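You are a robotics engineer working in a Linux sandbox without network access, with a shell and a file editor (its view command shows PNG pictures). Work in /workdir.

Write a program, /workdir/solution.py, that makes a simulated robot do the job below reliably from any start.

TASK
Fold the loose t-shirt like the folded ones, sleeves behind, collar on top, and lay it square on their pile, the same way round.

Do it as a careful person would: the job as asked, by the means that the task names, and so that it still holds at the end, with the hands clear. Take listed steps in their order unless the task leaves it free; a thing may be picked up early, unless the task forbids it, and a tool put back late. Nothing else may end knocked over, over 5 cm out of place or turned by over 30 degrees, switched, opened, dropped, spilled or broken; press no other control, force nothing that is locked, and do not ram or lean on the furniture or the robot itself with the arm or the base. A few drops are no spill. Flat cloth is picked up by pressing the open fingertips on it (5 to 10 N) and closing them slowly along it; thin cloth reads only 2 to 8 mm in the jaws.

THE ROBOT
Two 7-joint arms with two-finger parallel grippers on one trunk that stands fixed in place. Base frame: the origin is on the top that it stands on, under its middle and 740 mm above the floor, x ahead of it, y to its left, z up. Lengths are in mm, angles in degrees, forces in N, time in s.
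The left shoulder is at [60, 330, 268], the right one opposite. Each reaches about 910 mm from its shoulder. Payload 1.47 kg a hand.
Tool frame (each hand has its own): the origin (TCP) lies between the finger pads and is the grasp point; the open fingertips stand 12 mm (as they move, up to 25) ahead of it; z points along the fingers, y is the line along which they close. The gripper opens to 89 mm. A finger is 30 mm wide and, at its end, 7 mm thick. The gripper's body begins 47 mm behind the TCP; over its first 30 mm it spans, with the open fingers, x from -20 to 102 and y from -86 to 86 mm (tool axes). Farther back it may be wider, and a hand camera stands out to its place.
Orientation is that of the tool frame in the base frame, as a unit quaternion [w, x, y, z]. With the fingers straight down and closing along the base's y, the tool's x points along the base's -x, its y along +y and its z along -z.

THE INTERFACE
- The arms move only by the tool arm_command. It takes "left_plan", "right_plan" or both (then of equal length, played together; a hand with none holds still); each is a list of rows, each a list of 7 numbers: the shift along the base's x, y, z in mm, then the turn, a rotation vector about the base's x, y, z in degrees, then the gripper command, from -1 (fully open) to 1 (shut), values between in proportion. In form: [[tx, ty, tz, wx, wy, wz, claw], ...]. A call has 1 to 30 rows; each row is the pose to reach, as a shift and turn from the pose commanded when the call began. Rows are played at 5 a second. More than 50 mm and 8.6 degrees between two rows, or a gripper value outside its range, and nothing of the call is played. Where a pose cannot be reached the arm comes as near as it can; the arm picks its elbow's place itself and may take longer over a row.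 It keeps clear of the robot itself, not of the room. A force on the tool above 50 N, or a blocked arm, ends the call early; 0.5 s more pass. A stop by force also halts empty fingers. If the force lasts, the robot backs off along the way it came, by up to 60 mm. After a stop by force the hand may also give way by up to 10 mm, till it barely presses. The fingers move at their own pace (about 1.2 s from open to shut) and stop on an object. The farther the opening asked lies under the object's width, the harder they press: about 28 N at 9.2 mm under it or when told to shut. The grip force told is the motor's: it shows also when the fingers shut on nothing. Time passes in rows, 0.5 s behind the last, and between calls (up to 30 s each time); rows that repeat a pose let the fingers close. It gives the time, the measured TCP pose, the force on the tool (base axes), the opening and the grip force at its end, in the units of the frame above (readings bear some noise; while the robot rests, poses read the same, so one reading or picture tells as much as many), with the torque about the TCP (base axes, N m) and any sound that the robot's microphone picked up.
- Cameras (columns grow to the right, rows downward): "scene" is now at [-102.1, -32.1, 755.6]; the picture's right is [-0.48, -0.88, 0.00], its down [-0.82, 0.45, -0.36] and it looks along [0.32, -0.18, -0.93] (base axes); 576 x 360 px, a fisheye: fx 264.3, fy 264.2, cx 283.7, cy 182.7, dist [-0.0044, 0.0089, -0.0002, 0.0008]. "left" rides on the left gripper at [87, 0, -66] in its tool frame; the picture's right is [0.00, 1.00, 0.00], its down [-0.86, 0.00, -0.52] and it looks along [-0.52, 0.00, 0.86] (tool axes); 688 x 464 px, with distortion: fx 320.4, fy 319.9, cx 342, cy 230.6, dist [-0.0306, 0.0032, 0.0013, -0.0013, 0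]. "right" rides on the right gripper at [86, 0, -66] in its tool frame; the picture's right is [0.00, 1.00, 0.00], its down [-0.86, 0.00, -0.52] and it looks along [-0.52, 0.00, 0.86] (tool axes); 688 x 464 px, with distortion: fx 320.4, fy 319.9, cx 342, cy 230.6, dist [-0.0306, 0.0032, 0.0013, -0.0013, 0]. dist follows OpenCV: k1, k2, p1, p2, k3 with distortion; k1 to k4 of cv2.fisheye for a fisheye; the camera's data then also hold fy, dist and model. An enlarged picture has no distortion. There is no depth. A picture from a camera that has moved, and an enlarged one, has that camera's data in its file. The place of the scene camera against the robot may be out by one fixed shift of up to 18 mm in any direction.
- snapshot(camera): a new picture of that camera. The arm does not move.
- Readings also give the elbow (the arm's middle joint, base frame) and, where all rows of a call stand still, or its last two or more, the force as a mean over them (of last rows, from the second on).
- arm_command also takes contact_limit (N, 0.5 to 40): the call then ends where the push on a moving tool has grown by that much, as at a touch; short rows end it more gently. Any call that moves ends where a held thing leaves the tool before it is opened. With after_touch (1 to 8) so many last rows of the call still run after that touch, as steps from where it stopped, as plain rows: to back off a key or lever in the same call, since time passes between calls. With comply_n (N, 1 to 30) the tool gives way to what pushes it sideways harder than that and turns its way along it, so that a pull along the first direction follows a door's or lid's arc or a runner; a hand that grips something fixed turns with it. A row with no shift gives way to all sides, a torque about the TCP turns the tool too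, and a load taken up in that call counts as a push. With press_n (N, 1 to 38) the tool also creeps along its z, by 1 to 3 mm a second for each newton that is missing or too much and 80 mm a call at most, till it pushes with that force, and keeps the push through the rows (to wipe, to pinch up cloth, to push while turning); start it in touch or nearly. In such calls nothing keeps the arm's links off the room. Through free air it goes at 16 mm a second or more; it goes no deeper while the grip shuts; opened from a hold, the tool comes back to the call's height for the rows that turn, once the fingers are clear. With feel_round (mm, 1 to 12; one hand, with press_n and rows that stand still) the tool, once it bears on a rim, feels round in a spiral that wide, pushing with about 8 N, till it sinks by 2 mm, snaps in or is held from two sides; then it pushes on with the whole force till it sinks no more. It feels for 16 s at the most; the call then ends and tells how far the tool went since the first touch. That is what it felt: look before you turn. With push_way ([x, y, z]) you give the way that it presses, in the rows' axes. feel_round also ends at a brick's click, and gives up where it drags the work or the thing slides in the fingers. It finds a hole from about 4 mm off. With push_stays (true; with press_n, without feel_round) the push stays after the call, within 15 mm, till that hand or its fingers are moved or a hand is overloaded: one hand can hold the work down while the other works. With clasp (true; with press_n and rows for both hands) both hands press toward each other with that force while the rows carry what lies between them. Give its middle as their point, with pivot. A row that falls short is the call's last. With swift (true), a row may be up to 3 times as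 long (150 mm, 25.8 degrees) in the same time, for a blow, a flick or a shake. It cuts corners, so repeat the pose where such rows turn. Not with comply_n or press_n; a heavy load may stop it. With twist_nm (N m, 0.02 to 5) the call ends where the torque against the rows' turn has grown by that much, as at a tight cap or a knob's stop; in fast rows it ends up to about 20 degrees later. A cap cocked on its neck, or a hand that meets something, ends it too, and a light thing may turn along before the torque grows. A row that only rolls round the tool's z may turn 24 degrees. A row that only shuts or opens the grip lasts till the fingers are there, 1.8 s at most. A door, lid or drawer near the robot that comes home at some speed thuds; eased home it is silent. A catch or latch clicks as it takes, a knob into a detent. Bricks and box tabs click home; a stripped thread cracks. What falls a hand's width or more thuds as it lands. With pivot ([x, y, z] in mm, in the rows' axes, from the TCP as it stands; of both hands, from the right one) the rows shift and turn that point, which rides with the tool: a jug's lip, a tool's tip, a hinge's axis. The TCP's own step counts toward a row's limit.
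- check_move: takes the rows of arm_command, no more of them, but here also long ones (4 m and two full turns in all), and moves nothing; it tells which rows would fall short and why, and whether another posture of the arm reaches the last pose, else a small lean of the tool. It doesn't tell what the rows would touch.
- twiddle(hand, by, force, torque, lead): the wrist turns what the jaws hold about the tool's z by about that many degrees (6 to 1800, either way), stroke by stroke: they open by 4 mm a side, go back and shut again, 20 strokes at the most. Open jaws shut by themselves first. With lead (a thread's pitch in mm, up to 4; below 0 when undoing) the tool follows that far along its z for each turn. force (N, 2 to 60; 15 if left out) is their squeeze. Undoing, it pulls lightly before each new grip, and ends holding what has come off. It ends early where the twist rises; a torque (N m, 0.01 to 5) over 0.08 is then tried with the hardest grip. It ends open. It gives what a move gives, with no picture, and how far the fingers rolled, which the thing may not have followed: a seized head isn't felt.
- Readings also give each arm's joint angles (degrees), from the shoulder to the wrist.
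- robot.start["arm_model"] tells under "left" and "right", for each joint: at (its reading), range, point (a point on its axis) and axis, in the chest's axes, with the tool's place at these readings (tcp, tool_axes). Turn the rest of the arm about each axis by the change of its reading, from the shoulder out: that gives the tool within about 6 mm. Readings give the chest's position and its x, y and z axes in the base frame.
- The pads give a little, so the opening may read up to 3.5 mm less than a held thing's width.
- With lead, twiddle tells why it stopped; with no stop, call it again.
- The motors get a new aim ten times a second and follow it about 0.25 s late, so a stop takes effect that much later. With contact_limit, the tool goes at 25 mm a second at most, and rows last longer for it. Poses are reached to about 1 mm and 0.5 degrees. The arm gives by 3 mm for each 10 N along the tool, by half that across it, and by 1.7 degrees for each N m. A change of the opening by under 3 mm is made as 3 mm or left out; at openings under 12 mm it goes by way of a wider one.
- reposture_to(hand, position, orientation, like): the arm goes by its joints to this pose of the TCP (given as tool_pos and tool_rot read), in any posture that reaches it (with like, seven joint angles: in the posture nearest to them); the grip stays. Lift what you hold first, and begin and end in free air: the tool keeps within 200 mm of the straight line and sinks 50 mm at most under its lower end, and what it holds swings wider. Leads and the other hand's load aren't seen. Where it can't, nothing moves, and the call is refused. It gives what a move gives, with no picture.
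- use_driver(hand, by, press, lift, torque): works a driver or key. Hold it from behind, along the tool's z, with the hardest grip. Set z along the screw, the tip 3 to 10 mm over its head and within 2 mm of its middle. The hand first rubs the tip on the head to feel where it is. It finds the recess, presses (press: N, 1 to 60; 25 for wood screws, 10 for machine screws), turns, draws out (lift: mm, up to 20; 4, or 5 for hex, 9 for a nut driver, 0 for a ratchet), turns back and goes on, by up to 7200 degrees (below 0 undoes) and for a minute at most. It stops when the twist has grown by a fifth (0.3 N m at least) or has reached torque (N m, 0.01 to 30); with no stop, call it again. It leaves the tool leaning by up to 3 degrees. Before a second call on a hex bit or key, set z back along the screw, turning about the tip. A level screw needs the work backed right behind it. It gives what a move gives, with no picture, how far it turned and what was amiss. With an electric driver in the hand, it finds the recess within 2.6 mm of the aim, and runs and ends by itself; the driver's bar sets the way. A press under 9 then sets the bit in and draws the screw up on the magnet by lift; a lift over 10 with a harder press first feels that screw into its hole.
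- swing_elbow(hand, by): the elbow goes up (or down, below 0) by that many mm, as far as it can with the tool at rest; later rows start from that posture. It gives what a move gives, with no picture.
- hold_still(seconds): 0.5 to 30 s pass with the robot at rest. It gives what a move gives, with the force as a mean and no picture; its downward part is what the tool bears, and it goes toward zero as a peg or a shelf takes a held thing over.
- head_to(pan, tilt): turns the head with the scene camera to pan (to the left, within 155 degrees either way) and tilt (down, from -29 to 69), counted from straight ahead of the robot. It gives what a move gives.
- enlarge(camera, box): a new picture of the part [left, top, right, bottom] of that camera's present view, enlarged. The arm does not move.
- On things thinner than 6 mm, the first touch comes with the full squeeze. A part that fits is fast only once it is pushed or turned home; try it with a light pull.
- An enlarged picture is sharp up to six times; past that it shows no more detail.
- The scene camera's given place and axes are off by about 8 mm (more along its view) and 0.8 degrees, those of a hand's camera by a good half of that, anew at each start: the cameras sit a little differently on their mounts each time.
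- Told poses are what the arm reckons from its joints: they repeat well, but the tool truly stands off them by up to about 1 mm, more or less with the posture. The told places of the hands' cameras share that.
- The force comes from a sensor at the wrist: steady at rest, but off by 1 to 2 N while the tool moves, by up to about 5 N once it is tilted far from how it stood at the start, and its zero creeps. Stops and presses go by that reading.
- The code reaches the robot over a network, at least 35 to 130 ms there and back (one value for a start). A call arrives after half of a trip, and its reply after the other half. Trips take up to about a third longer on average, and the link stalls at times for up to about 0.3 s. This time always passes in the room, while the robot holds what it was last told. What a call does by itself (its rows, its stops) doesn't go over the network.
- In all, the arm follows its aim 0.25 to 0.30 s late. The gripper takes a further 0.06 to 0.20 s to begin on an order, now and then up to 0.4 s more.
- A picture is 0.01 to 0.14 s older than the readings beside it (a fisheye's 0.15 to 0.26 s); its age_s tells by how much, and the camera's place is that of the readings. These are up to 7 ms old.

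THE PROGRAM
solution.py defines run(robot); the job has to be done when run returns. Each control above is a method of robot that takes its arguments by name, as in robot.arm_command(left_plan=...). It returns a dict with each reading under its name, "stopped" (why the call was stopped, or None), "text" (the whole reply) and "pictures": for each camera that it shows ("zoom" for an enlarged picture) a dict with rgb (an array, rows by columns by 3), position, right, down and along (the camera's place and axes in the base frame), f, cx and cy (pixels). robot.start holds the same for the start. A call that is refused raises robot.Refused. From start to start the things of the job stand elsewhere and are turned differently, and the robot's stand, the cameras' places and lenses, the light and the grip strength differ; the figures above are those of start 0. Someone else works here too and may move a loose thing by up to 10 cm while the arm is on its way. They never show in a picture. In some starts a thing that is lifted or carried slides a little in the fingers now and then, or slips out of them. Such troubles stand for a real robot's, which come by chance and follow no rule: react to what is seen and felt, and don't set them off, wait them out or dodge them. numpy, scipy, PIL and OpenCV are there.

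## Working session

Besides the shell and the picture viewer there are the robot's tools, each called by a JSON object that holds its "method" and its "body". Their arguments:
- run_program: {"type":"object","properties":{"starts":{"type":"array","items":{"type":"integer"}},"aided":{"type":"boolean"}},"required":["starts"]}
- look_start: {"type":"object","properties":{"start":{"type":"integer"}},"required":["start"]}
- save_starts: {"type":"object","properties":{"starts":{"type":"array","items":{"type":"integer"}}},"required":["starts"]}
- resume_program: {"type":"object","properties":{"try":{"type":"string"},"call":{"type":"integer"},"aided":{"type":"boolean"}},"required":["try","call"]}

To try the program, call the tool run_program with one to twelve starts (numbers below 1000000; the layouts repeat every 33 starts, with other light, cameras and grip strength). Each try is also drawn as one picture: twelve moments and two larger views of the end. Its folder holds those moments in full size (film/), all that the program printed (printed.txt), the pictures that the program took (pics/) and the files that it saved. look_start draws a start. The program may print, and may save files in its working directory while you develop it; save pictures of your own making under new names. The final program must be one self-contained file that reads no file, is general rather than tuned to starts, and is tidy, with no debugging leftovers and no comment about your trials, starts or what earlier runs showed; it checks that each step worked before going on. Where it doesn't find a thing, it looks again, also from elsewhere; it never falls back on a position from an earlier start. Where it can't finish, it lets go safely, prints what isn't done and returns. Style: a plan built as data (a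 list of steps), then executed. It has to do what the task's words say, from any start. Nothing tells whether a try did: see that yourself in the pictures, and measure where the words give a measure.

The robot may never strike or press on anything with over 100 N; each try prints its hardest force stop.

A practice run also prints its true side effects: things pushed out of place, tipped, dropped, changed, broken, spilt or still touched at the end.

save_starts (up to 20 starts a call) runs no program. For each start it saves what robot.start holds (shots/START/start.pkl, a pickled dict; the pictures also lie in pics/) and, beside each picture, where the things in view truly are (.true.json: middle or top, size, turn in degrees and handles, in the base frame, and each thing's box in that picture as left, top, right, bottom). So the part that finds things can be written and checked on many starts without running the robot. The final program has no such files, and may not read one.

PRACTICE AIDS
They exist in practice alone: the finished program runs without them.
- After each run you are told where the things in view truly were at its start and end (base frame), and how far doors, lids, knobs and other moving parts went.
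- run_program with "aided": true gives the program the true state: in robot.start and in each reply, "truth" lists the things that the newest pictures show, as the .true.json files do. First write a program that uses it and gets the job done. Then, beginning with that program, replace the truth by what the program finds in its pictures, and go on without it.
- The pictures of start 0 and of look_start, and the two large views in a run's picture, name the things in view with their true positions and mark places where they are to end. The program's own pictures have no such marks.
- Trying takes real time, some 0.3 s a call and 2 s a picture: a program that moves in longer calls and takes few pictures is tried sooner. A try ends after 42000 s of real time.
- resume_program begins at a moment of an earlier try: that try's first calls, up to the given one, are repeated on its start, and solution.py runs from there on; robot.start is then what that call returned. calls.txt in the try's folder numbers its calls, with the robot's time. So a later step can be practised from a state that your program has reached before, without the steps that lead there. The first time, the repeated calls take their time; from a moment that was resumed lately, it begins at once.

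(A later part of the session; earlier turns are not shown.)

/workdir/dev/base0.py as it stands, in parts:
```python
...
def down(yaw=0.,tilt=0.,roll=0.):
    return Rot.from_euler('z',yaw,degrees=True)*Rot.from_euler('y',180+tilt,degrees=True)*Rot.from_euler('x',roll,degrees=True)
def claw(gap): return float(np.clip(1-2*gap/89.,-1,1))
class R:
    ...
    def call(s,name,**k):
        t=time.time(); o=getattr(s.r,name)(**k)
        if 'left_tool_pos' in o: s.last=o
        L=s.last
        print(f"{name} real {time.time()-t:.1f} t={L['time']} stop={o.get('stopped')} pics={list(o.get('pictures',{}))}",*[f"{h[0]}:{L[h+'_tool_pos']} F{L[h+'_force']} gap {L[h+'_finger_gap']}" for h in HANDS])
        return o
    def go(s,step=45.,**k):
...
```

View /workdir/runs/004_start0/film.png

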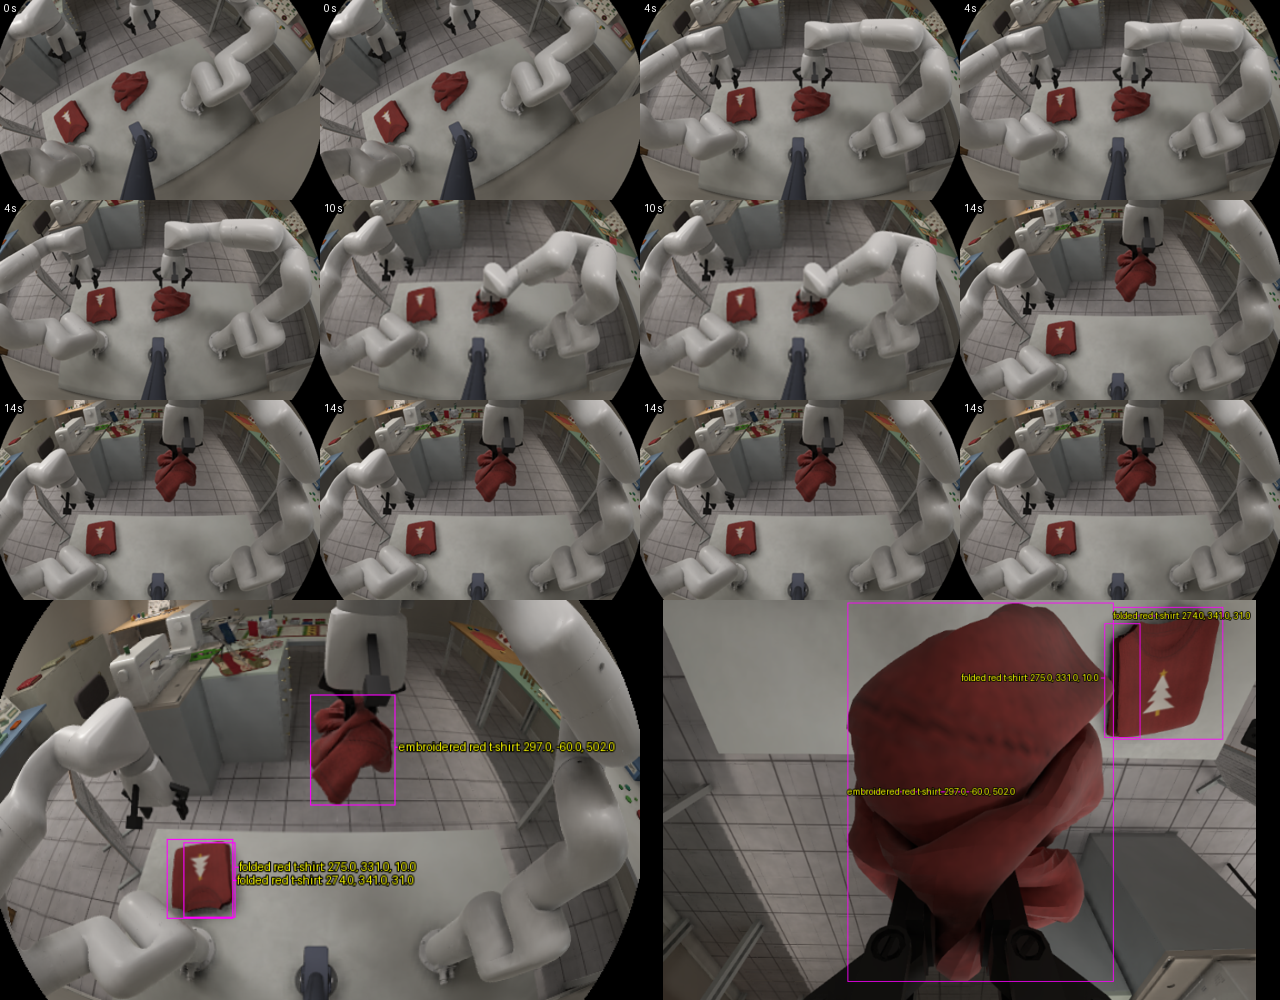

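View /workdir/runs/004_start0/pics/007_zoom.png

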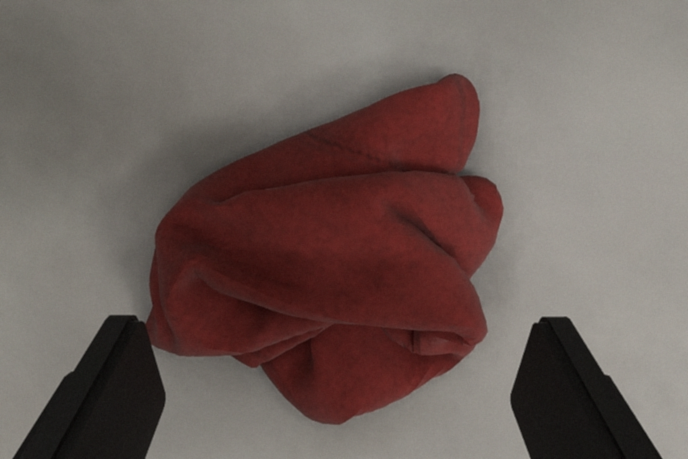

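View /workdir/runs/004_start0/pics/008_zoom.png

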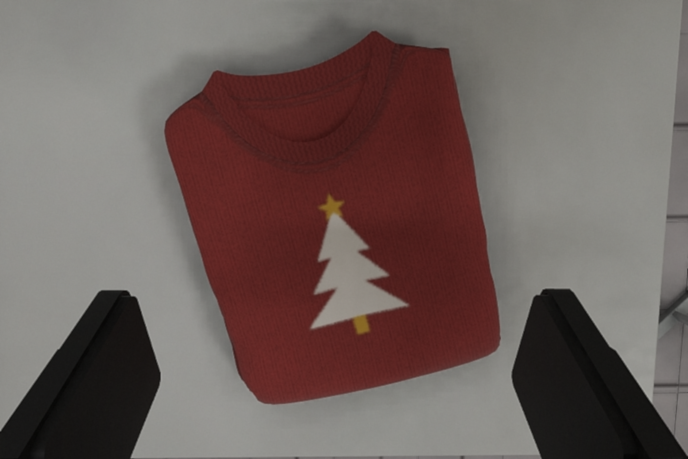

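View /workdir/runs/004_start0/pics/006_zoom.png

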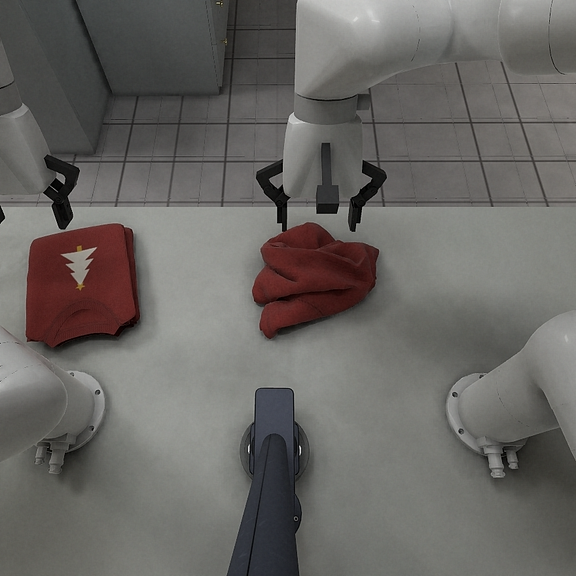

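View /workdir/runs/004_start0/pics/016_zoom.png

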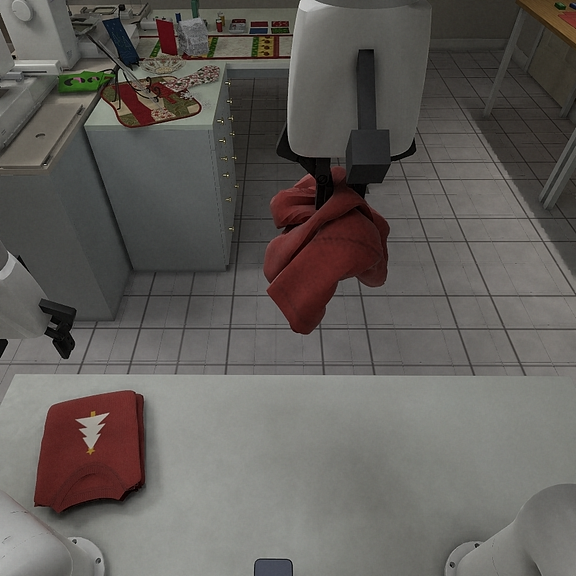

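```bash
cd /workdir; cat dev/base0.py > solution.py; cat >> solution.py <<'E'
def quat(r):
    q=r.as_quat(); return [float(q[3]),float(q[0]),float(q[1]),float(q[2])]
def tee(o):
    for t in o.get('truth',[]):
        if 'neck' in t: return t
def run(robot):
    r=R(robot); print('wall',time.time())
    o=r.call('head_to',pan=0,tilt=60)
    for h,s in (('left',1),('right',-1)):
        try: r.call('reposture_to',hand=h,position=[380,s*380,330],orientation=quat(down(180)),like=[0,-20,0,110,0,90,0])
        except robot.Refused as e: print('refused',e)
        print(r.last[h+'_joint angles'],r.last[h+'_elbow'])
    o=r.call('snapshot',camera='scene'); t=tee(o); print(t)
    c=np.array(t['centre'][:2]); tip=max(np.array(t['corners'])[:,:2],key=lambda p:-np.linalg.norm(p-t['own_corners'][3][:2]))
    u=(tip-c)/np.linalg.norm(tip-c); p=tip-u*20
    h='left' if p[1]>0 else 'right'; oh='right' if h=='left' else 'left'; s=1 if h=='left' else -1
    yaw=np.degrees(np.arctan2(u[1],u[0])); yaw=(yaw-90)%180+90
    r.go(**{h:([*p,130],down(yaw),claw(50))})
    r.go(**{h:([*p,45],down(yaw))})
    r.go(**{h:([*p,15],down(yaw))},contact_limit=4)
    r.call('arm_command',**{h+'_plan':[[0,0,0,0,0,0,claw(g)] for g in (40,30,20,10,0,0)]},press_n=6); r.g[h]=1.
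    r.go(**{h:([p[0]+20,p[1],200],down(yaw))})
    r.go(**{h:([380,0,640],down(180+s*-45,-60))})
    print(r.last[h+'_joint angles'])
    o=r.call('snapshot',camera='scene'); print(tee(o))
    o=r.call('head_to',pan=0,tilt=40)
    o=r.call('snapshot',camera='scene'); print(tee(o))
    o=r.call('enlarge',camera='scene',box=[150,30,430,310])
    print('wall',time.time())
E
```

```text
(no output)
```

{"method": "run_program", "body": {"starts": [0,1,3,4,5,12,14,15,22,24,28,30], "aided": true}}

```text
start 0: the program ran to its end; ended at 25 s after 14 calls; force stops 0; side effects: tee is still touched; picture: runs/005_start0/film.png
truly, at the start (base frame, mm): embroidered red t-shirt middle [293.0, -61.0, 26.0], its own corners (two of the hem, then the upper outer ends) [[275.0, -58.0, 1.0], [318.0, -109.0, 1.0], [345.0, -141.0, 5.0], [216.0, 0.0, 1.0]], the middle of its top edge [313.0, -175.0, 1.0], 24% lying open; folded red t-shirt middle [274.0, 341.0, 31.0], turned 103.0 degrees; folded red t-shirt middle [275.0, 331.0, 10.0], turned 100.0 degrees
truly, at the end (base frame, mm): embroidered red t-shirt middle [325.0, -18.0, 220.0], its own corners (two of the hem, then the upper outer ends) [[255.0, 11.0, 161.0], [383.0, 23.0, 5.0], [323.0, -92.0, 19.0], [308.0, 1.0, 418.0]], the middle of its top edge [257.0, 6.0, 241.0], 12% lying open
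0, 1.0], [318.0, -109.0, 1.0], [345.0, -141.0, 5.0], [216.0, 0.0, 1.0]], 'lies_open': 0.24, 'neck': [313.0, -175.0, 1.0]}
arm_command real 1.9 t=12.1 stop=None pics=[] l:[198.8, 1.4, 130.4] F[-0.2, -0.1, -0.3] gap 50.0 r:[380.1, -380.1, 330.1] F[0.2, -0.1, 0.1] gap 88.8
arm_command real 3.0 t=13.2 stop=None pics=[] l:[197.4, 2.0, 45.3] F[-0.2, 0.3, -0.1] gap 50.0 r:[380.1, -380.1, 330.1] F[0.1, 0.0, -0.1] gap 88.8
arm_command real 17.2 t=15.0 stop=stopped in row 1 (left hand): the force on the tool changed by as much as was asked; the commanded pose now lies on the row's line, as far along as the tool got pics=[] l:[198.0, 0.4, 26.6] F[-0.2, -0.5, 1.9] gap 50.0 r:[380.1, -380.2, 330.1] F[0.2, 0.0, 0.0] gap 88.8
arm_command real 40.4 t=18.6 stop=None pics=[] l:[198.4, 0.4, 27.9] F[0.6, -0.2, 5.5] gap 4.4 r:[380.1, -380.2, 330.1] F[-0.1, 0.2, -0.1] gap 88.8
arm_command real 24.3 t=20.8 stop=None pics=[] l:[215.7, 0.7, 198.3] F[-0.1, -0.1, -0.3] gap 4.4 r:[380.1, -380.2, 330.1] F[0.3, -0.1, -0.1] gap 88.8
arm_command real 28.1 t=23.1 stop=None pics=[] l:[309.6, 0.4, 450.0] F[0.1, -0.5, -1.0] gap 4.4 r:[380.1, -380.3, 330.1] F[0.2, -0.1, -0.4] gap 88.8
[43.8, 39.6, 19.0, 22.3, -1.1, 152.4, 22.1]
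snapshot real 1.4 t=23.1 stop=None pics=['scene'] l:[309.6, 0.4, 450.0] F[0.1, -0.5, -1.0] gap 4.4 r:[380.1, -380.3, 330.1] F[0.2, -0.1, -0.4] gap 88.8
{'name': 'embroidered red t-shirt', 'centre': [323.0, -17.0, 220.0], 'corners': [[322.0, 83.0, 88.0], [290.0, -83.0, 111.0], [355.0, -112.0, 38.0], [378.0, 56.0, 23.0]], 'top_z': 457.0, 'own_corners': [[256.0, 14.0, 162.0], [371.0, 37.0, 5.0], [319.0, -99.0, 19.0], [308.0, 1.0, 418.0]], 'lies_open': 0.12, 'neck': [256.0, 8.0, 242.0]}
head_to real 15.0 t=24.5 stop=None pics=[] l:[309.7, 0.4, 450.0] F[0.1, -0.4, -1.0] gap 4.4 r:[380.1, -380.1, 330.1] F[0.3, 0.2, -0.2] gap 88.8
snapshot real 1.2 t=24.5 stop=None pics=['scene'] l:[309.7, 0.4, 450.0] F[0.1, -0.4, -1.0] gap 4.4 r:[380.1, -380.1, 330.1] F[0.3, 0.2, -0.2] gap 88.8
{'name': 'embroidered red t-shirt', 'centre': [324.0, -18.0, 220.0], 'corners': [[347.0, 79.0, 79.0], [237.0, 3.0, 190.0], [334.0, -101.0, 17.0], [392.0, 25.0, 6.0]], 'top_z': 457.0, 'own_corners': [[255.0, 12.0, 162.0], [380.0, 23.0, 5.0], [321.0, -92.0, 19.0], [308.0, 1.0, 418.0]], 'lies_open': 0.12, 'neck': [257.0, 7.0, 241.0]}
enlarge real 2.1 t=24.5 stop=None pics=['zoom'] l:[309.7, 0.4, 450.0] F[0.1, -0.4, -1.0] gap 4.4 r:[380.1, -380.1, 330.1] F[0.3, 0.2, -0.2] gap 88.8
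wall 1798964134.7628186

start 1: the program ran to its end; ended at 26 s after 14 calls; force stops 0; side effects: tee is still touched; picture: runs/005_start1/film.png
truly, at the start (base frame, mm): embroidered red t-shirt middle [230.0, 82.0, 26.0], its own corners (two of the hem, then the upper outer ends) [[214.0, 92.0, 1.0], [236.0, 29.0, 1.0], [251.0, -10.0, 5.0], [179.0, 167.0, 1.0]], the middle of its top edge [209.0, -31.0, 1.0], 23% lying open; folded red t-shirt middle [321.0, 390.0, 31.0], turned 80.0 degrees; folded red t-shirt middle [323.0, 390.0, 10.0], turned 77.0 degrees
truly, at the end (base frame, mm): embroidered red t-shirt middle [326.0, 44.0, 253.0], its own corners (two of the hem, then the upper outer ends) [[260.0, 85.0, 197.0], [391.0, 67.0, 39.0], [345.0, -9.0, 50.0], [307.0, 64.0, 453.0]], the middle of its top edge [271.0, 34.0, 265.0], 12% lying open
 t=10.2 stop=stopped in row 6 (left hand): the arm was blocked (upper arm on something outside); the commanded pose is now the measured one pics=[] l:[271.6, 279.2, 228.9] F[0.5, -0.3, -0.1] gap 50.0 r:[379.7, -380.0, 330.1] F[-0.4, -0.3, -0.2] gap 88.8
arm_command real 4.7 t=13.3 stop=None pics=[] l:[161.2, 175.0, 45.7] F[0.0, 0.3, -0.1] gap 50.0 r:[379.6, -380.3, 330.2] F[-0.3, -0.2, -0.5] gap 88.8
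arm_command real 16.0 t=15.1 stop=stopped in row 1 (left hand): the force on the tool changed by as much as was asked; the commanded pose now lies on the row's line, as far along as the tool got pics=[] l:[162.7, 174.8, 25.8] F[-0.2, -0.4, 2.4] gap 50.0 r:[379.7, -380.0, 330.2] F[-0.1, -0.4, 0.0] gap 88.8
arm_command real 47.2 t=19.3 stop=None pics=[] l:[163.5, 174.4, 27.5] F[0.7, -1.0, 6.0] gap 4.9 r:[379.7, -380.0, 330.2] F[-0.2, -0.2, -0.3] gap 88.8
arm_command real 20.9 t=20.7 stop=None pics=[] l:[180.5, 175.7, 198.6] F[0.3, -0.2, -0.2] gap 4.9 r:[379.7, -380.1, 330.2] F[0.0, -0.4, -0.2] gap 88.8
arm_command real 45.8 t=24.4 stop=None pics=[] l:[309.7, 61.9, 484.0] F[0.5, 0.9, -0.1] gap 4.9 r:[379.7, -380.0, 330.2] F[0.0, -0.2, 0.3] gap 88.8
[49.5, 33.8, -7.8, 25.6, 3.3, 159.4, -4.2]
snapshot real 1.2 t=24.4 stop=None pics=['scene'] l:[309.7, 61.9, 484.0] F[0.5, 0.9, -0.1] gap 4.9 r:[379.7, -380.0, 330.2] F[0.0, -0.2, 0.3] gap 88.8
{'name': 'embroidered red t-shirt', 'centre': [317.0, 48.0, 253.0], 'corners': [[339.0, 145.0, 123.0], [243.0, 83.0, 202.0], [281.0, -25.0, 167.0], [373.0, 75.0, 44.0]], 'top_z': 493.0, 'own_corners': [[243.0, 83.0, 202.0], [363.0, 84.0, 36.0], [339.0, 2.0, 50.0], [307.0, 64.0, 453.0]], 'lies_open': 0.11, 'neck': [264.0, 33.0, 267.0]}
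head_to real 12.2 t=25.8 stop=None pics=[] l:[309.8, 61.9, 483.8] F[0.5, 0.9, -0.2] gap 4.9 r:[379.7, -380.0, 330.2] F[-0.1, -0.2, 0.0] gap 88.8
snapshot real 1.2 t=25.8 stop=None pics=['scene'] l:[309.8, 61.9, 483.8] F[0.5, 0.9, -0.2] gap 4.9 r:[379.7, -380.0, 330.2] F[-0.1, -0.2, 0.0] gap 88.8
{'name': 'embroidered red t-shirt', 'centre': [325.0, 44.0, 253.0], 'corners': [[358.0, 136.0, 122.0], [260.0, 85.0, 197.0], [298.0, -33.0, 164.0], [398.0, 70.0, 39.0]], 'top_z': 493.0, 'own_corners': [[260.0, 85.0, 197.0], [386.0, 70.0, 38.0], [345.0, -7.0, 50.0], [307.0, 64.0, 453.0]], 'lies_open': 0.12, 'neck': [271.0, 35.0, 265.0]}
enlarge real 2.3 t=25.8 stop=None pics=['zoom'] l:[309.8, 61.9, 483.8] F[0.5, 0.9, -0.2] gap 4.9 r:[379.7, -380.0, 330.2] F[-0.1, -0.2, 0.0] gap 88.8
wall 1798964144.8685052

start 3: the program ran to its end; ended at 24 s after 14 calls; force stops 0; side effects: tee is still touched; picture: runs/005_start3/film.png
truly, at the start (base frame, mm): embroidered red t-shirt middle [315.0, -132.0, 26.0], its own corners (two of the hem, then the upper outer ends) [[296.0, -128.0, 1.0], [337.0, -180.0, 1.0], [364.0, -213.0, 5.0], [240.0, -68.0, 1.0]], the middle of its top edge [330.0, -246.0, 1.0], 24% lying open; folded red t-shirt middle [198.0, 157.0, 31.0], turned 99.0 degrees; folded red t-shirt middle [198.0, 148.0, 10.0], turned 96.0 degrees
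truly, at the end (base frame, mm): embroidered red t-shirt middle [342.0, -28.0, 228.0], its own corners (two of the hem, then the upper outer ends) [[283.0, -85.0, 175.0], [343.0, 33.0, 10.0], [389.0, -15.0, 25.0], [324.0, -34.0, 431.0]], the middle of its top edge [341.0, -76.0, 242.0], 11% lying open; folded red t-shirt middle [198.0, 157.0, 31.0], turned 99.0 degrees; folded red t-shirt middle [198.0, 148.0, 10.0], turned 96.0 degrees
0, -180.0, 1.0], [364.0, -213.0, 5.0], [240.0, -68.0, 1.0]], 'lies_open': 0.24, 'neck': [330.0, -246.0, 1.0]}
arm_command real 1.8 t=12.0 stop=None pics=[] l:[379.7, 379.8, 330.0] F[-0.2, 0.1, 0.1] gap 88.8 r:[222.1, -65.3, 130.5] F[0.3, -0.1, -0.4] gap 50.0
arm_command real 10.2 t=13.8 stop=None pics=[] l:[379.7, 379.8, 330.0] F[0.0, 0.0, 0.4] gap 88.8 r:[220.6, -65.7, 44.4] F[0.0, -0.1, 0.1] gap 50.0
arm_command real 14.4 t=15.5 stop=stopped in row 1 (right hand): the force on the tool changed by as much as was asked; the commanded pose now lies on the row's line, as far along as the tool got pics=[] l:[379.6, 379.8, 330.1] F[-0.1, 0.2, 0.2] gap 88.8 r:[221.6, -65.4, 26.1] F[-0.5, -0.4, 2.4] gap 50.0
arm_command real 36.8 t=18.9 stop=None pics=[] l:[379.6, 379.8, 330.1] F[0.0, 0.2, 0.3] gap 88.8 r:[222.4, -64.1, 27.8] F[-0.1, 1.1, 7.3] gap 5.2
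arm_command real 22.7 t=20.4 stop=None pics=[] l:[379.7, 379.7, 330.0] F[-0.2, 0.1, 0.2] gap 88.8 r:[239.8, -67.4, 198.4] F[0.5, 0.2, -0.5] gap 4.4
arm_command real 34.8 t=22.9 stop=None pics=[] l:[379.6, 379.9, 330.1] F[-0.2, 0.2, 0.2] gap 88.8 r:[323.8, -26.6, 463.5] F[0.5, -0.1, -0.6] gap 4.4
[32.8, 40.1, 29.7, 22.3, 4.4, 153.9, 55.1]
snapshot real 1.2 t=22.9 stop=None pics=['scene'] l:[379.6, 379.9, 330.1] F[-0.2, 0.2, 0.2] gap 88.8 r:[323.8, -26.6, 463.5] F[0.5, -0.1, -0.6] gap 4.4
{'name': 'embroidered red t-shirt', 'centre': [341.0, -26.0, 228.0], 'corners': [[318.0, 40.0, 12.0], [256.0, 15.0, 87.0], [297.0, -93.0, 175.0], [414.0, -50.0, 142.0]], 'top_z': 470.0, 'own_corners': [[297.0, -93.0, 175.0], [316.0, 30.0, 9.0], [378.0, 7.0, 26.0], [324.0, -34.0, 431.0]], 'lies_open': 0.11, 'neck': [356.0, -76.0, 242.0]}
head_to real 14.3 t=24.3 stop=None pics=[] l:[379.7, 379.8, 330.0] F[-0.2, 0.2, 0.1] gap 88.8 r:[323.8, -26.6, 463.7] F[0.0, -0.2, -0.3] gap 4.4
snapshot real 1.1 t=24.3 stop=None pics=['scene'] l:[379.7, 379.8, 330.0] F[-0.2, 0.2, 0.1] gap 88.8 r:[323.8, -26.6, 463.7] F[0.0, -0.2, -0.3] gap 4.4
{'name': 'embroidered red t-shirt', 'centre': [341.0, -29.0, 228.0], 'corners': [[350.0, 39.0, 12.0], [280.0, 42.0, 85.0], [281.0, -85.0, 176.0], [405.0, -76.0, 143.0]], 'top_z': 470.0, 'own_corners': [[281.0, -85.0, 176.0], [343.0, 31.0, 9.0], [388.0, -17.0, 25.0], [324.0, -34.0, 431.0]], 'lies_open': 0.11, 'neck': [340.0, -77.0, 243.0]}
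enlarge real 1.8 t=24.3 stop=None pics=['zoom'] l:[379.7, 379.8, 330.0] F[-0.2, 0.2, 0.1] gap 88.8 r:[323.8, -26.6, 463.7] F[0.0, -0.2, -0.3] gap 4.4
wall 1798964140.289073

start 4: the program ran to its end; ended at 23 s after 14 calls; force stops 0; side effects: tee is still touched; picture: runs/005_start4/film.png
truly, at the start (base frame, mm): embroidered red t-shirt middle [310.0, 123.0, 26.0], its own corners (two of the hem, then the upper outer ends) [[296.0, 136.0, 1.0], [304.0, 69.0, 1.0], [310.0, 28.0, 5.0], [279.0, 217.0, 1.0]], the middle of its top edge [264.0, 17.0, 1.0], 24% lying open; folded red t-shirt middle [279.0, 409.0, 31.0], turned 85.0 degrees; folded red t-shirt middle [281.0, 410.0, 10.0], turned 82.0 degrees
truly, at the end (base frame, mm): embroidered red t-shirt middle [356.0, 66.0, 243.0], its own corners (two of the hem, then the upper outer ends) [[295.0, 117.0, 189.0], [408.0, 71.0, 28.0], [382.0, 37.0, 38.0], [342.0, 83.0, 444.0]], the middle of its top edge [308.0, 45.0, 257.0], 11% lying open
.0, 1.0], [310.0, 28.0, 5.0], [279.0, 217.0, 1.0]], 'lies_open': 0.24, 'neck': [264.0, 17.0, 1.0]}
arm_command real 1.3 t=11.2 stop=None pics=[] l:[262.6, 227.8, 130.2] F[0.1, 0.2, 0.2] gap 50.0 r:[379.9, -380.1, 330.0] F[-0.2, -0.1, -0.1] gap 88.8
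arm_command real 2.4 t=12.3 stop=None pics=[] l:[263.6, 228.3, 45.2] F[0.2, -0.1, 0.0] gap 50.0 r:[379.9, -379.9, 330.0] F[-0.2, -0.1, 0.0] gap 88.8
arm_command real 14.4 t=14.1 stop=stopped in row 1 (left hand): the force on the tool changed by as much as was asked; the commanded pose now lies on the row's line, as far along as the tool got pics=[] l:[263.9, 227.1, 26.5] F[-0.2, -0.4, 2.0] gap 50.0 r:[379.9, -380.1, 330.0] F[-0.2, 0.0, -0.1] gap 88.8
arm_command real 42.9 t=17.7 stop=None pics=[] l:[265.1, 226.9, 28.3] F[1.1, -0.4, 5.2] gap 4.4 r:[379.9, -380.1, 330.0] F[-0.2, -0.2, 0.0] gap 88.8
arm_command real 20.5 t=19.2 stop=None pics=[] l:[281.1, 228.5, 197.1] F[-0.3, -0.1, -0.3] gap 4.4 r:[379.9, -380.0, 329.9] F[-0.2, 0.0, -0.1] gap 88.8
arm_command real 31.8 t=21.6 stop=None pics=[] l:[344.0, 83.1, 477.3] F[0.7, 0.2, -0.9] gap 4.4 r:[379.9, -380.2, 330.0] F[-0.5, -0.1, 0.0] gap 88.8
[44.4, 34.1, 0.5, 26.3, -8.3, 157.4, -15.5]
snapshot real 1.7 t=21.6 stop=None pics=['scene'] l:[344.0, 83.1, 477.3] F[0.7, 0.2, -0.9] gap 4.4 r:[379.9, -380.2, 330.0] F[-0.5, -0.1, 0.0] gap 88.8
{'name': 'embroidered red t-shirt', 'centre': [354.0, 66.0, 243.0], 'corners': [[412.0, 137.0, 103.0], [280.0, 100.0, 192.0], [353.0, -12.0, 159.0], [393.0, 19.0, 133.0]], 'top_z': 483.0, 'own_corners': [[280.0, 100.0, 192.0], [403.0, 83.0, 28.0], [386.0, 42.0, 39.0], [341.0, 82.0, 444.0]], 'lies_open': 0.11, 'neck': [310.0, 38.0, 257.0]}
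head_to real 13.2 t=23.0 stop=None pics=[] l:[344.1, 83.3, 477.7] F[0.4, 0.3, -0.7] gap 4.4 r:[379.9, -380.1, 330.0] F[-0.4, 0.0, 0.2] gap 88.8
snapshot real 1.4 t=23.0 stop=None pics=['scene'] l:[344.1, 83.3, 477.7] F[0.4, 0.3, -0.7] gap 4.4 r:[379.9, -380.1, 330.0] F[-0.4, 0.0, 0.2] gap 88.8
{'name': 'embroidered red t-shirt', 'centre': [352.0, 68.0, 243.0], 'corners': [[310.0, 128.0, 181.0], [275.0, 83.0, 124.0], [336.0, -10.0, 159.0], [435.0, 106.0, 87.0]], 'top_z': 484.0, 'own_corners': [[292.0, 122.0, 190.0], [399.0, 74.0, 27.0], [373.0, 40.0, 38.0], [342.0, 83.0, 444.0]], 'lies_open': 0.11, 'neck': [304.0, 47.0, 258.0]}
enlarge real 2.6 t=23.0 stop=None pics=['zoom'] l:[344.1, 83.3, 477.7] F[0.4, 0.3, -0.7] gap 4.4 r:[379.9, -380.1, 330.0] F[-0.4, 0.0, 0.2] gap 88.8
wall 1798964124.7284565

start 5: the program ran to its end; ended at 25 s after 14 calls; force stops 0; side effects: tee is still touched; picture: runs/005_start5/film.png
truly, at the start (base frame, mm): embroidered red t-shirt middle [197.0, 46.0, 26.0], its own corners (two of the hem, then the upper outer ends) [[215.0, 42.0, 1.0], [173.0, 94.0, 1.0], [146.0, 126.0, 5.0], [273.0, -17.0, 1.0]], the middle of its top edge [179.0, 160.0, 1.0], 24% lying open; folded red t-shirt middle [275.0, -282.0, 31.0], turned -93.0 degrees; folded red t-shirt middle [273.0, -282.0, 10.0], turned -96.0 degrees
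truly, at the end (base frame, mm): embroidered red t-shirt middle [304.0, -14.0, 241.0], its own corners (two of the hem, then the upper outer ends) [[378.0, -7.0, 185.0], [276.0, -69.0, 34.0], [262.0, 18.0, 35.0], [320.0, -13.0, 427.0]], the middle of its top edge [357.0, 16.0, 247.0], 12% lying open
0, 94.0, 1.0], [146.0, 126.0, 5.0], [273.0, -17.0, 1.0]], 'lies_open': 0.24, 'neck': [179.0, 160.0, 1.0]}
arm_command real 1.8 t=12.2 stop=None pics=[] l:[380.0, 380.1, 329.9] F[0.1, -0.1, 0.0] gap 88.7 r:[293.3, -18.4, 130.1] F[0.0, -0.2, 0.1] gap 50.0
arm_command real 6.8 t=14.0 stop=None pics=[] l:[380.0, 380.1, 329.9] F[0.1, -0.1, -0.1] gap 88.7 r:[290.4, -17.2, 45.1] F[0.1, -0.5, 0.1] gap 50.0
arm_command real 15.7 t=15.8 stop=stopped in row 1 (right hand): the force on the tool changed by as much as was asked; the commanded pose now lies on the row's line, as far along as the tool got pics=[] l:[380.0, 380.1, 329.9] F[0.0, -0.1, 0.0] gap 88.7 r:[290.8, -17.0, 26.3] F[0.0, -0.3, 2.9] gap 50.0
arm_command real 45.1 t=19.4 stop=None pics=[] l:[379.9, 380.1, 329.9] F[0.1, -0.1, 0.0] gap 88.7 r:[291.4, -17.3, 28.1] F[-1.1, -0.4, 5.8] gap 5.3
arm_command real 22.9 t=20.9 stop=None pics=[] l:[380.0, 380.1, 329.9] F[0.1, 0.0, 0.0] gap 88.7 r:[310.3, -19.0, 197.8] F[0.5, -0.1, -0.3] gap 4.8
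arm_command real 38.8 t=23.5 stop=None pics=[] l:[380.0, 380.1, 329.9] F[0.2, -0.1, -0.2] gap 88.7 r:[348.8, -7.8, 439.6] F[-0.1, -0.6, -1.2] gap 4.8
[33.2, 41.1, 27.2, 24.0, 2.0, 147.8, 54.7]
snapshot real 1.7 t=23.5 stop=None pics=['scene'] l:[380.0, 380.1, 329.9] F[0.2, -0.1, -0.2] gap 88.7 r:[348.8, -7.8, 439.6] F[-0.1, -0.6, -1.2] gap 4.8
{'name': 'embroidered red t-shirt', 'centre': [302.0, -11.0, 240.0], 'corners': [[280.0, -107.0, 91.0], [377.0, -10.0, 183.0], [334.0, 72.0, 151.0], [231.0, 11.0, 51.0]], 'top_z': 451.0, 'own_corners': [[377.0, -10.0, 183.0], [267.0, -60.0, 34.0], [261.0, 27.0, 35.0], [320.0, -13.0, 426.0]], 'lies_open': 0.12, 'neck': [358.0, 15.0, 247.0]}
head_to real 16.1 t=24.9 stop=None pics=[] l:[380.0, 380.1, 329.9] F[0.1, -0.2, 0.0] gap 88.7 r:[348.8, -7.8, 440.1] F[-0.3, -0.6, -1.2] gap 4.8
snapshot real 1.7 t=24.9 stop=None pics=['scene'] l:[380.0, 380.1, 329.9] F[0.1, -0.2, 0.0] gap 88.7 r:[348.8, -7.8, 440.1] F[-0.3, -0.6, -1.2] gap 4.8
{'name': 'embroidered red t-shirt', 'centre': [304.0, -14.0, 241.0], 'corners': [[291.0, -114.0, 93.0], [378.0, -9.0, 185.0], [333.0, 68.0, 150.0], [232.0, 1.0, 51.0]], 'top_z': 452.0, 'own_corners': [[378.0, -9.0, 185.0], [274.0, -69.0, 34.0], [262.0, 18.0, 35.0], [320.0, -13.0, 427.0]], 'lies_open': 0.12, 'neck': [358.0, 16.0, 247.0]}
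enlarge real 1.5 t=24.9 stop=None pics=['zoom'] l:[380.0, 380.1, 329.9] F[0.1, -0.2, 0.0] gap 88.7 r:[348.8, -7.8, 440.1] F[-0.3, -0.6, -1.2] gap 4.8
wall 1798964142.659042

start 12: the program ran to its end; ended at 25 s after 14 calls; force stops 0; side effects: tee is still touched; picture: runs/005_start12/film.png
truly, at the start (base frame, mm): embroidered red t-shirt middle [262.0, 116.0, 26.0], its own corners (two of the hem, then the upper outer ends) [[243.0, 119.0, 1.0], [288.0, 70.0, 1.0], [317.0, 39.0, 5.0], [182.0, 175.0, 1.0]], the middle of its top edge [286.0, 4.0, 1.0], 24% lying open; folded red t-shirt middle [167.0, 511.0, 31.0], turned 81.0 degrees; folded red t-shirt middle [168.0, 513.0, 10.0], turned 78.0 degrees
truly, at the end (base frame, mm): embroidered red t-shirt middle [326.0, 48.0, 250.0], its own corners (two of the hem, then the upper outer ends) [[261.0, 77.0, 194.0], [392.0, 66.0, 36.0], [354.0, 20.0, 46.0], [308.0, 63.0, 451.0]], the middle of its top edge [277.0, 21.0, 264.0], 11% lying open
.0, 1.0], [317.0, 39.0, 5.0], [182.0, 175.0, 1.0]], 'lies_open': 0.24, 'neck': [286.0, 4.0, 1.0]}
arm_command real 1.3 t=10.7 stop=None pics=[] l:[163.2, 175.6, 128.9] F[0.2, -0.3, -0.1] gap 50.0 r:[380.0, -379.9, 330.3] F[-0.1, -0.2, -0.1] gap 88.8
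arm_command real 3.1 t=12.9 stop=None pics=[] l:[162.5, 174.9, 45.3] F[0.6, -0.4, 0.2] gap 50.0 r:[380.1, -379.7, 330.3] F[-0.1, 0.0, -0.2] gap 88.8
arm_command real 15.8 t=14.6 stop=stopped in row 1 (left hand): the force on the tool changed by as much as was asked; the commanded pose now lies on the row's line, as far along as the tool got pics=[] l:[163.5, 173.8, 26.4] F[0.0, -0.9, 2.4] gap 50.0 r:[380.1, -379.9, 330.3] F[-0.1, -0.1, -0.1] gap 88.8
arm_command real 45.0 t=18.4 stop=None pics=[] l:[164.1, 173.8, 28.3] F[0.6, 1.2, 6.6] gap 4.8 r:[380.1, -379.9, 330.3] F[-0.2, 0.1, 0.0] gap 88.8
arm_command real 17.1 t=19.8 stop=None pics=[] l:[182.2, 175.2, 198.1] F[-0.1, -0.4, -0.8] gap 4.4 r:[380.1, -379.8, 330.3] F[-0.2, -0.1, -0.1] gap 88.8
arm_command real 44.0 t=23.1 stop=None pics=[] l:[310.4, 61.8, 482.8] F[1.6, -0.6, -2.0] gap 4.4 r:[380.0, -379.7, 330.3] F[-0.1, -0.3, 0.1] gap 88.8
[51.2, 35.5, -20.1, 23.5, 12.7, 160.8, 1.7]
snapshot real 1.2 t=23.1 stop=None pics=['scene'] l:[310.4, 61.8, 482.8] F[1.6, -0.6, -2.0] gap 4.4 r:[380.0, -379.7, 330.3] F[-0.1, -0.3, 0.1] gap 88.8
{'name': 'embroidered red t-shirt', 'centre': [318.0, 48.0, 250.0], 'corners': [[352.0, 132.0, 116.0], [253.0, 79.0, 196.0], [311.0, -33.0, 166.0], [384.0, 62.0, 36.0]], 'top_z': 491.0, 'own_corners': [[253.0, 79.0, 196.0], [373.0, 66.0, 33.0], [339.0, 18.0, 45.0], [308.0, 63.0, 450.0]], 'lies_open': 0.11, 'neck': [271.0, 19.0, 265.0]}
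head_to real 13.3 t=24.4 stop=None pics=[] l:[310.4, 62.0, 483.3] F[1.4, -0.5, -1.9] gap 4.4 r:[380.0, -379.8, 330.3] F[-0.1, 0.0, 0.0] gap 88.8
snapshot real 1.1 t=24.4 stop=None pics=['scene'] l:[310.4, 62.0, 483.3] F[1.4, -0.5, -1.9] gap 4.4 r:[380.0, -379.8, 330.3] F[-0.1, 0.0, 0.0] gap 88.8
{'name': 'embroidered red t-shirt', 'centre': [325.0, 49.0, 250.0], 'corners': [[375.0, 130.0, 110.0], [259.0, 76.0, 194.0], [317.0, -31.0, 165.0], [399.0, 63.0, 38.0]], 'top_z': 491.0, 'own_corners': [[259.0, 76.0, 194.0], [389.0, 68.0, 35.0], [352.0, 20.0, 46.0], [308.0, 63.0, 451.0]], 'lies_open': 0.11, 'neck': [277.0, 20.0, 264.0]}
enlarge real 2.1 t=24.4 stop=None pics=['zoom'] l:[310.4, 62.0, 483.3] F[1.4, -0.5, -1.9] gap 4.4 r:[380.0, -379.8, 330.3] F[-0.1, 0.0, 0.0] gap 88.8
wall 1798964135.6201975

start 14: the program ran to its end; ended at 25 s after 14 calls; force stops 0; side effects: tee is still touched; picture: runs/005_start14/film.png
truly, at the start (base frame, mm): embroidered red t-shirt middle [330.0, -102.0, 26.0], its own corners (two of the hem, then the upper outer ends) [[316.0, -90.0, 1.0], [326.0, -156.0, 1.0], [334.0, -197.0, 5.0], [296.0, -10.0, 1.0]], the middle of its top edge [289.0, -209.0, 1.0], 24% lying open; folded red t-shirt middle [259.0, 145.0, 31.0], turned 86.0 degrees; folded red t-shirt middle [260.0, 146.0, 10.0], turned 83.0 degrees
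truly, at the end (base frame, mm): embroidered red t-shirt middle [354.0, -22.0, 204.0], its own corners (two of the hem, then the upper outer ends) [[301.0, 17.0, 143.0], [431.0, -3.0, 2.0], [361.0, -83.0, 7.0], [341.0, -2.0, 399.0]], the middle of its top edge [298.0, -19.0, 218.0], 12% lying open; folded red t-shirt middle [259.0, 145.0, 31.0], turned 86.0 degrees
0.0, 1.0], [326.0, -156.0, 1.0], [334.0, -197.0, 5.0], [296.0, -10.0, 1.0]], 'lies_open': 0.24, 'neck': [289.0, -209.0, 1.0]}
arm_command real 1.8 t=12.3 stop=None pics=[] l:[280.5, 1.7, 130.2] F[0.0, 0.3, -0.5] gap 50.0 r:[380.0, -379.5, 330.4] F[-0.1, 0.1, 0.2] gap 88.7
arm_command real 3.3 t=13.3 stop=None pics=[] l:[279.2, 0.5, 45.3] F[0.2, -0.2, -0.1] gap 50.0 r:[380.0, -379.6, 330.4] F[0.3, 0.1, -0.1] gap 88.7
arm_command real 17.1 t=15.1 stop=stopped in row 1 (left hand): the force on the tool changed by as much as was asked; the commanded pose now lies on the row's line, as far along as the tool got pics=[] l:[279.6, 0.2, 26.6] F[-0.4, -0.6, 1.9] gap 50.0 r:[380.0, -379.6, 330.4] F[-0.1, -0.1, 0.0] gap 88.7
arm_command real 46.2 t=19.1 stop=None pics=[] l:[281.4, 0.3, 28.4] F[1.2, 0.4, 5.9] gap 4.8 r:[380.0, -379.6, 330.4] F[-0.1, 0.3, 0.2] gap 88.7
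arm_command real 32.5 t=21.3 stop=None pics=[] l:[297.9, 1.1, 196.1] F[0.1, 0.2, -0.3] gap 4.4 r:[380.0, -379.6, 330.4] F[0.1, -0.1, 0.0] gap 88.7
arm_command real 24.8 t=23.3 stop=None pics=[] l:[341.4, 0.1, 431.7] F[0.3, -0.1, -0.9] gap 4.4 r:[380.0, -379.5, 330.4] F[-0.1, 0.0, 0.2] gap 88.7
[46.2, 38.4, 10.7, 26.6, -5.6, 147.2, -1.8]
snapshot real 1.2 t=23.3 stop=None pics=['scene'] l:[341.4, 0.1, 431.7] F[0.3, -0.1, -0.9] gap 4.4 r:[380.0, -379.5, 330.4] F[-0.1, 0.0, 0.2] gap 88.7
{'name': 'embroidered red t-shirt', 'centre': [359.0, -19.0, 204.0], 'corners': [[412.0, 62.0, 78.0], [288.0, -20.0, 166.0], [337.0, -91.0, 117.0], [468.0, -6.0, 9.0]], 'top_z': 438.0, 'own_corners': [[306.0, 21.0, 142.0], [448.0, -4.0, 2.0], [361.0, -82.0, 7.0], [341.0, -2.0, 399.0]], 'lies_open': 0.13, 'neck': [303.0, -12.0, 218.0]}
head_to real 11.4 t=24.6 stop=None pics=[] l:[341.4, 0.3, 432.1] F[0.2, -0.1, -0.5] gap 4.4 r:[380.0, -379.6, 330.4] F[0.0, 0.2, 0.1] gap 88.7
snapshot real 1.2 t=24.6 stop=None pics=['scene'] l:[341.4, 0.3, 432.1] F[0.2, -0.1, -0.5] gap 4.4 r:[380.0, -379.6, 330.4] F[0.0, 0.2, 0.1] gap 88.7
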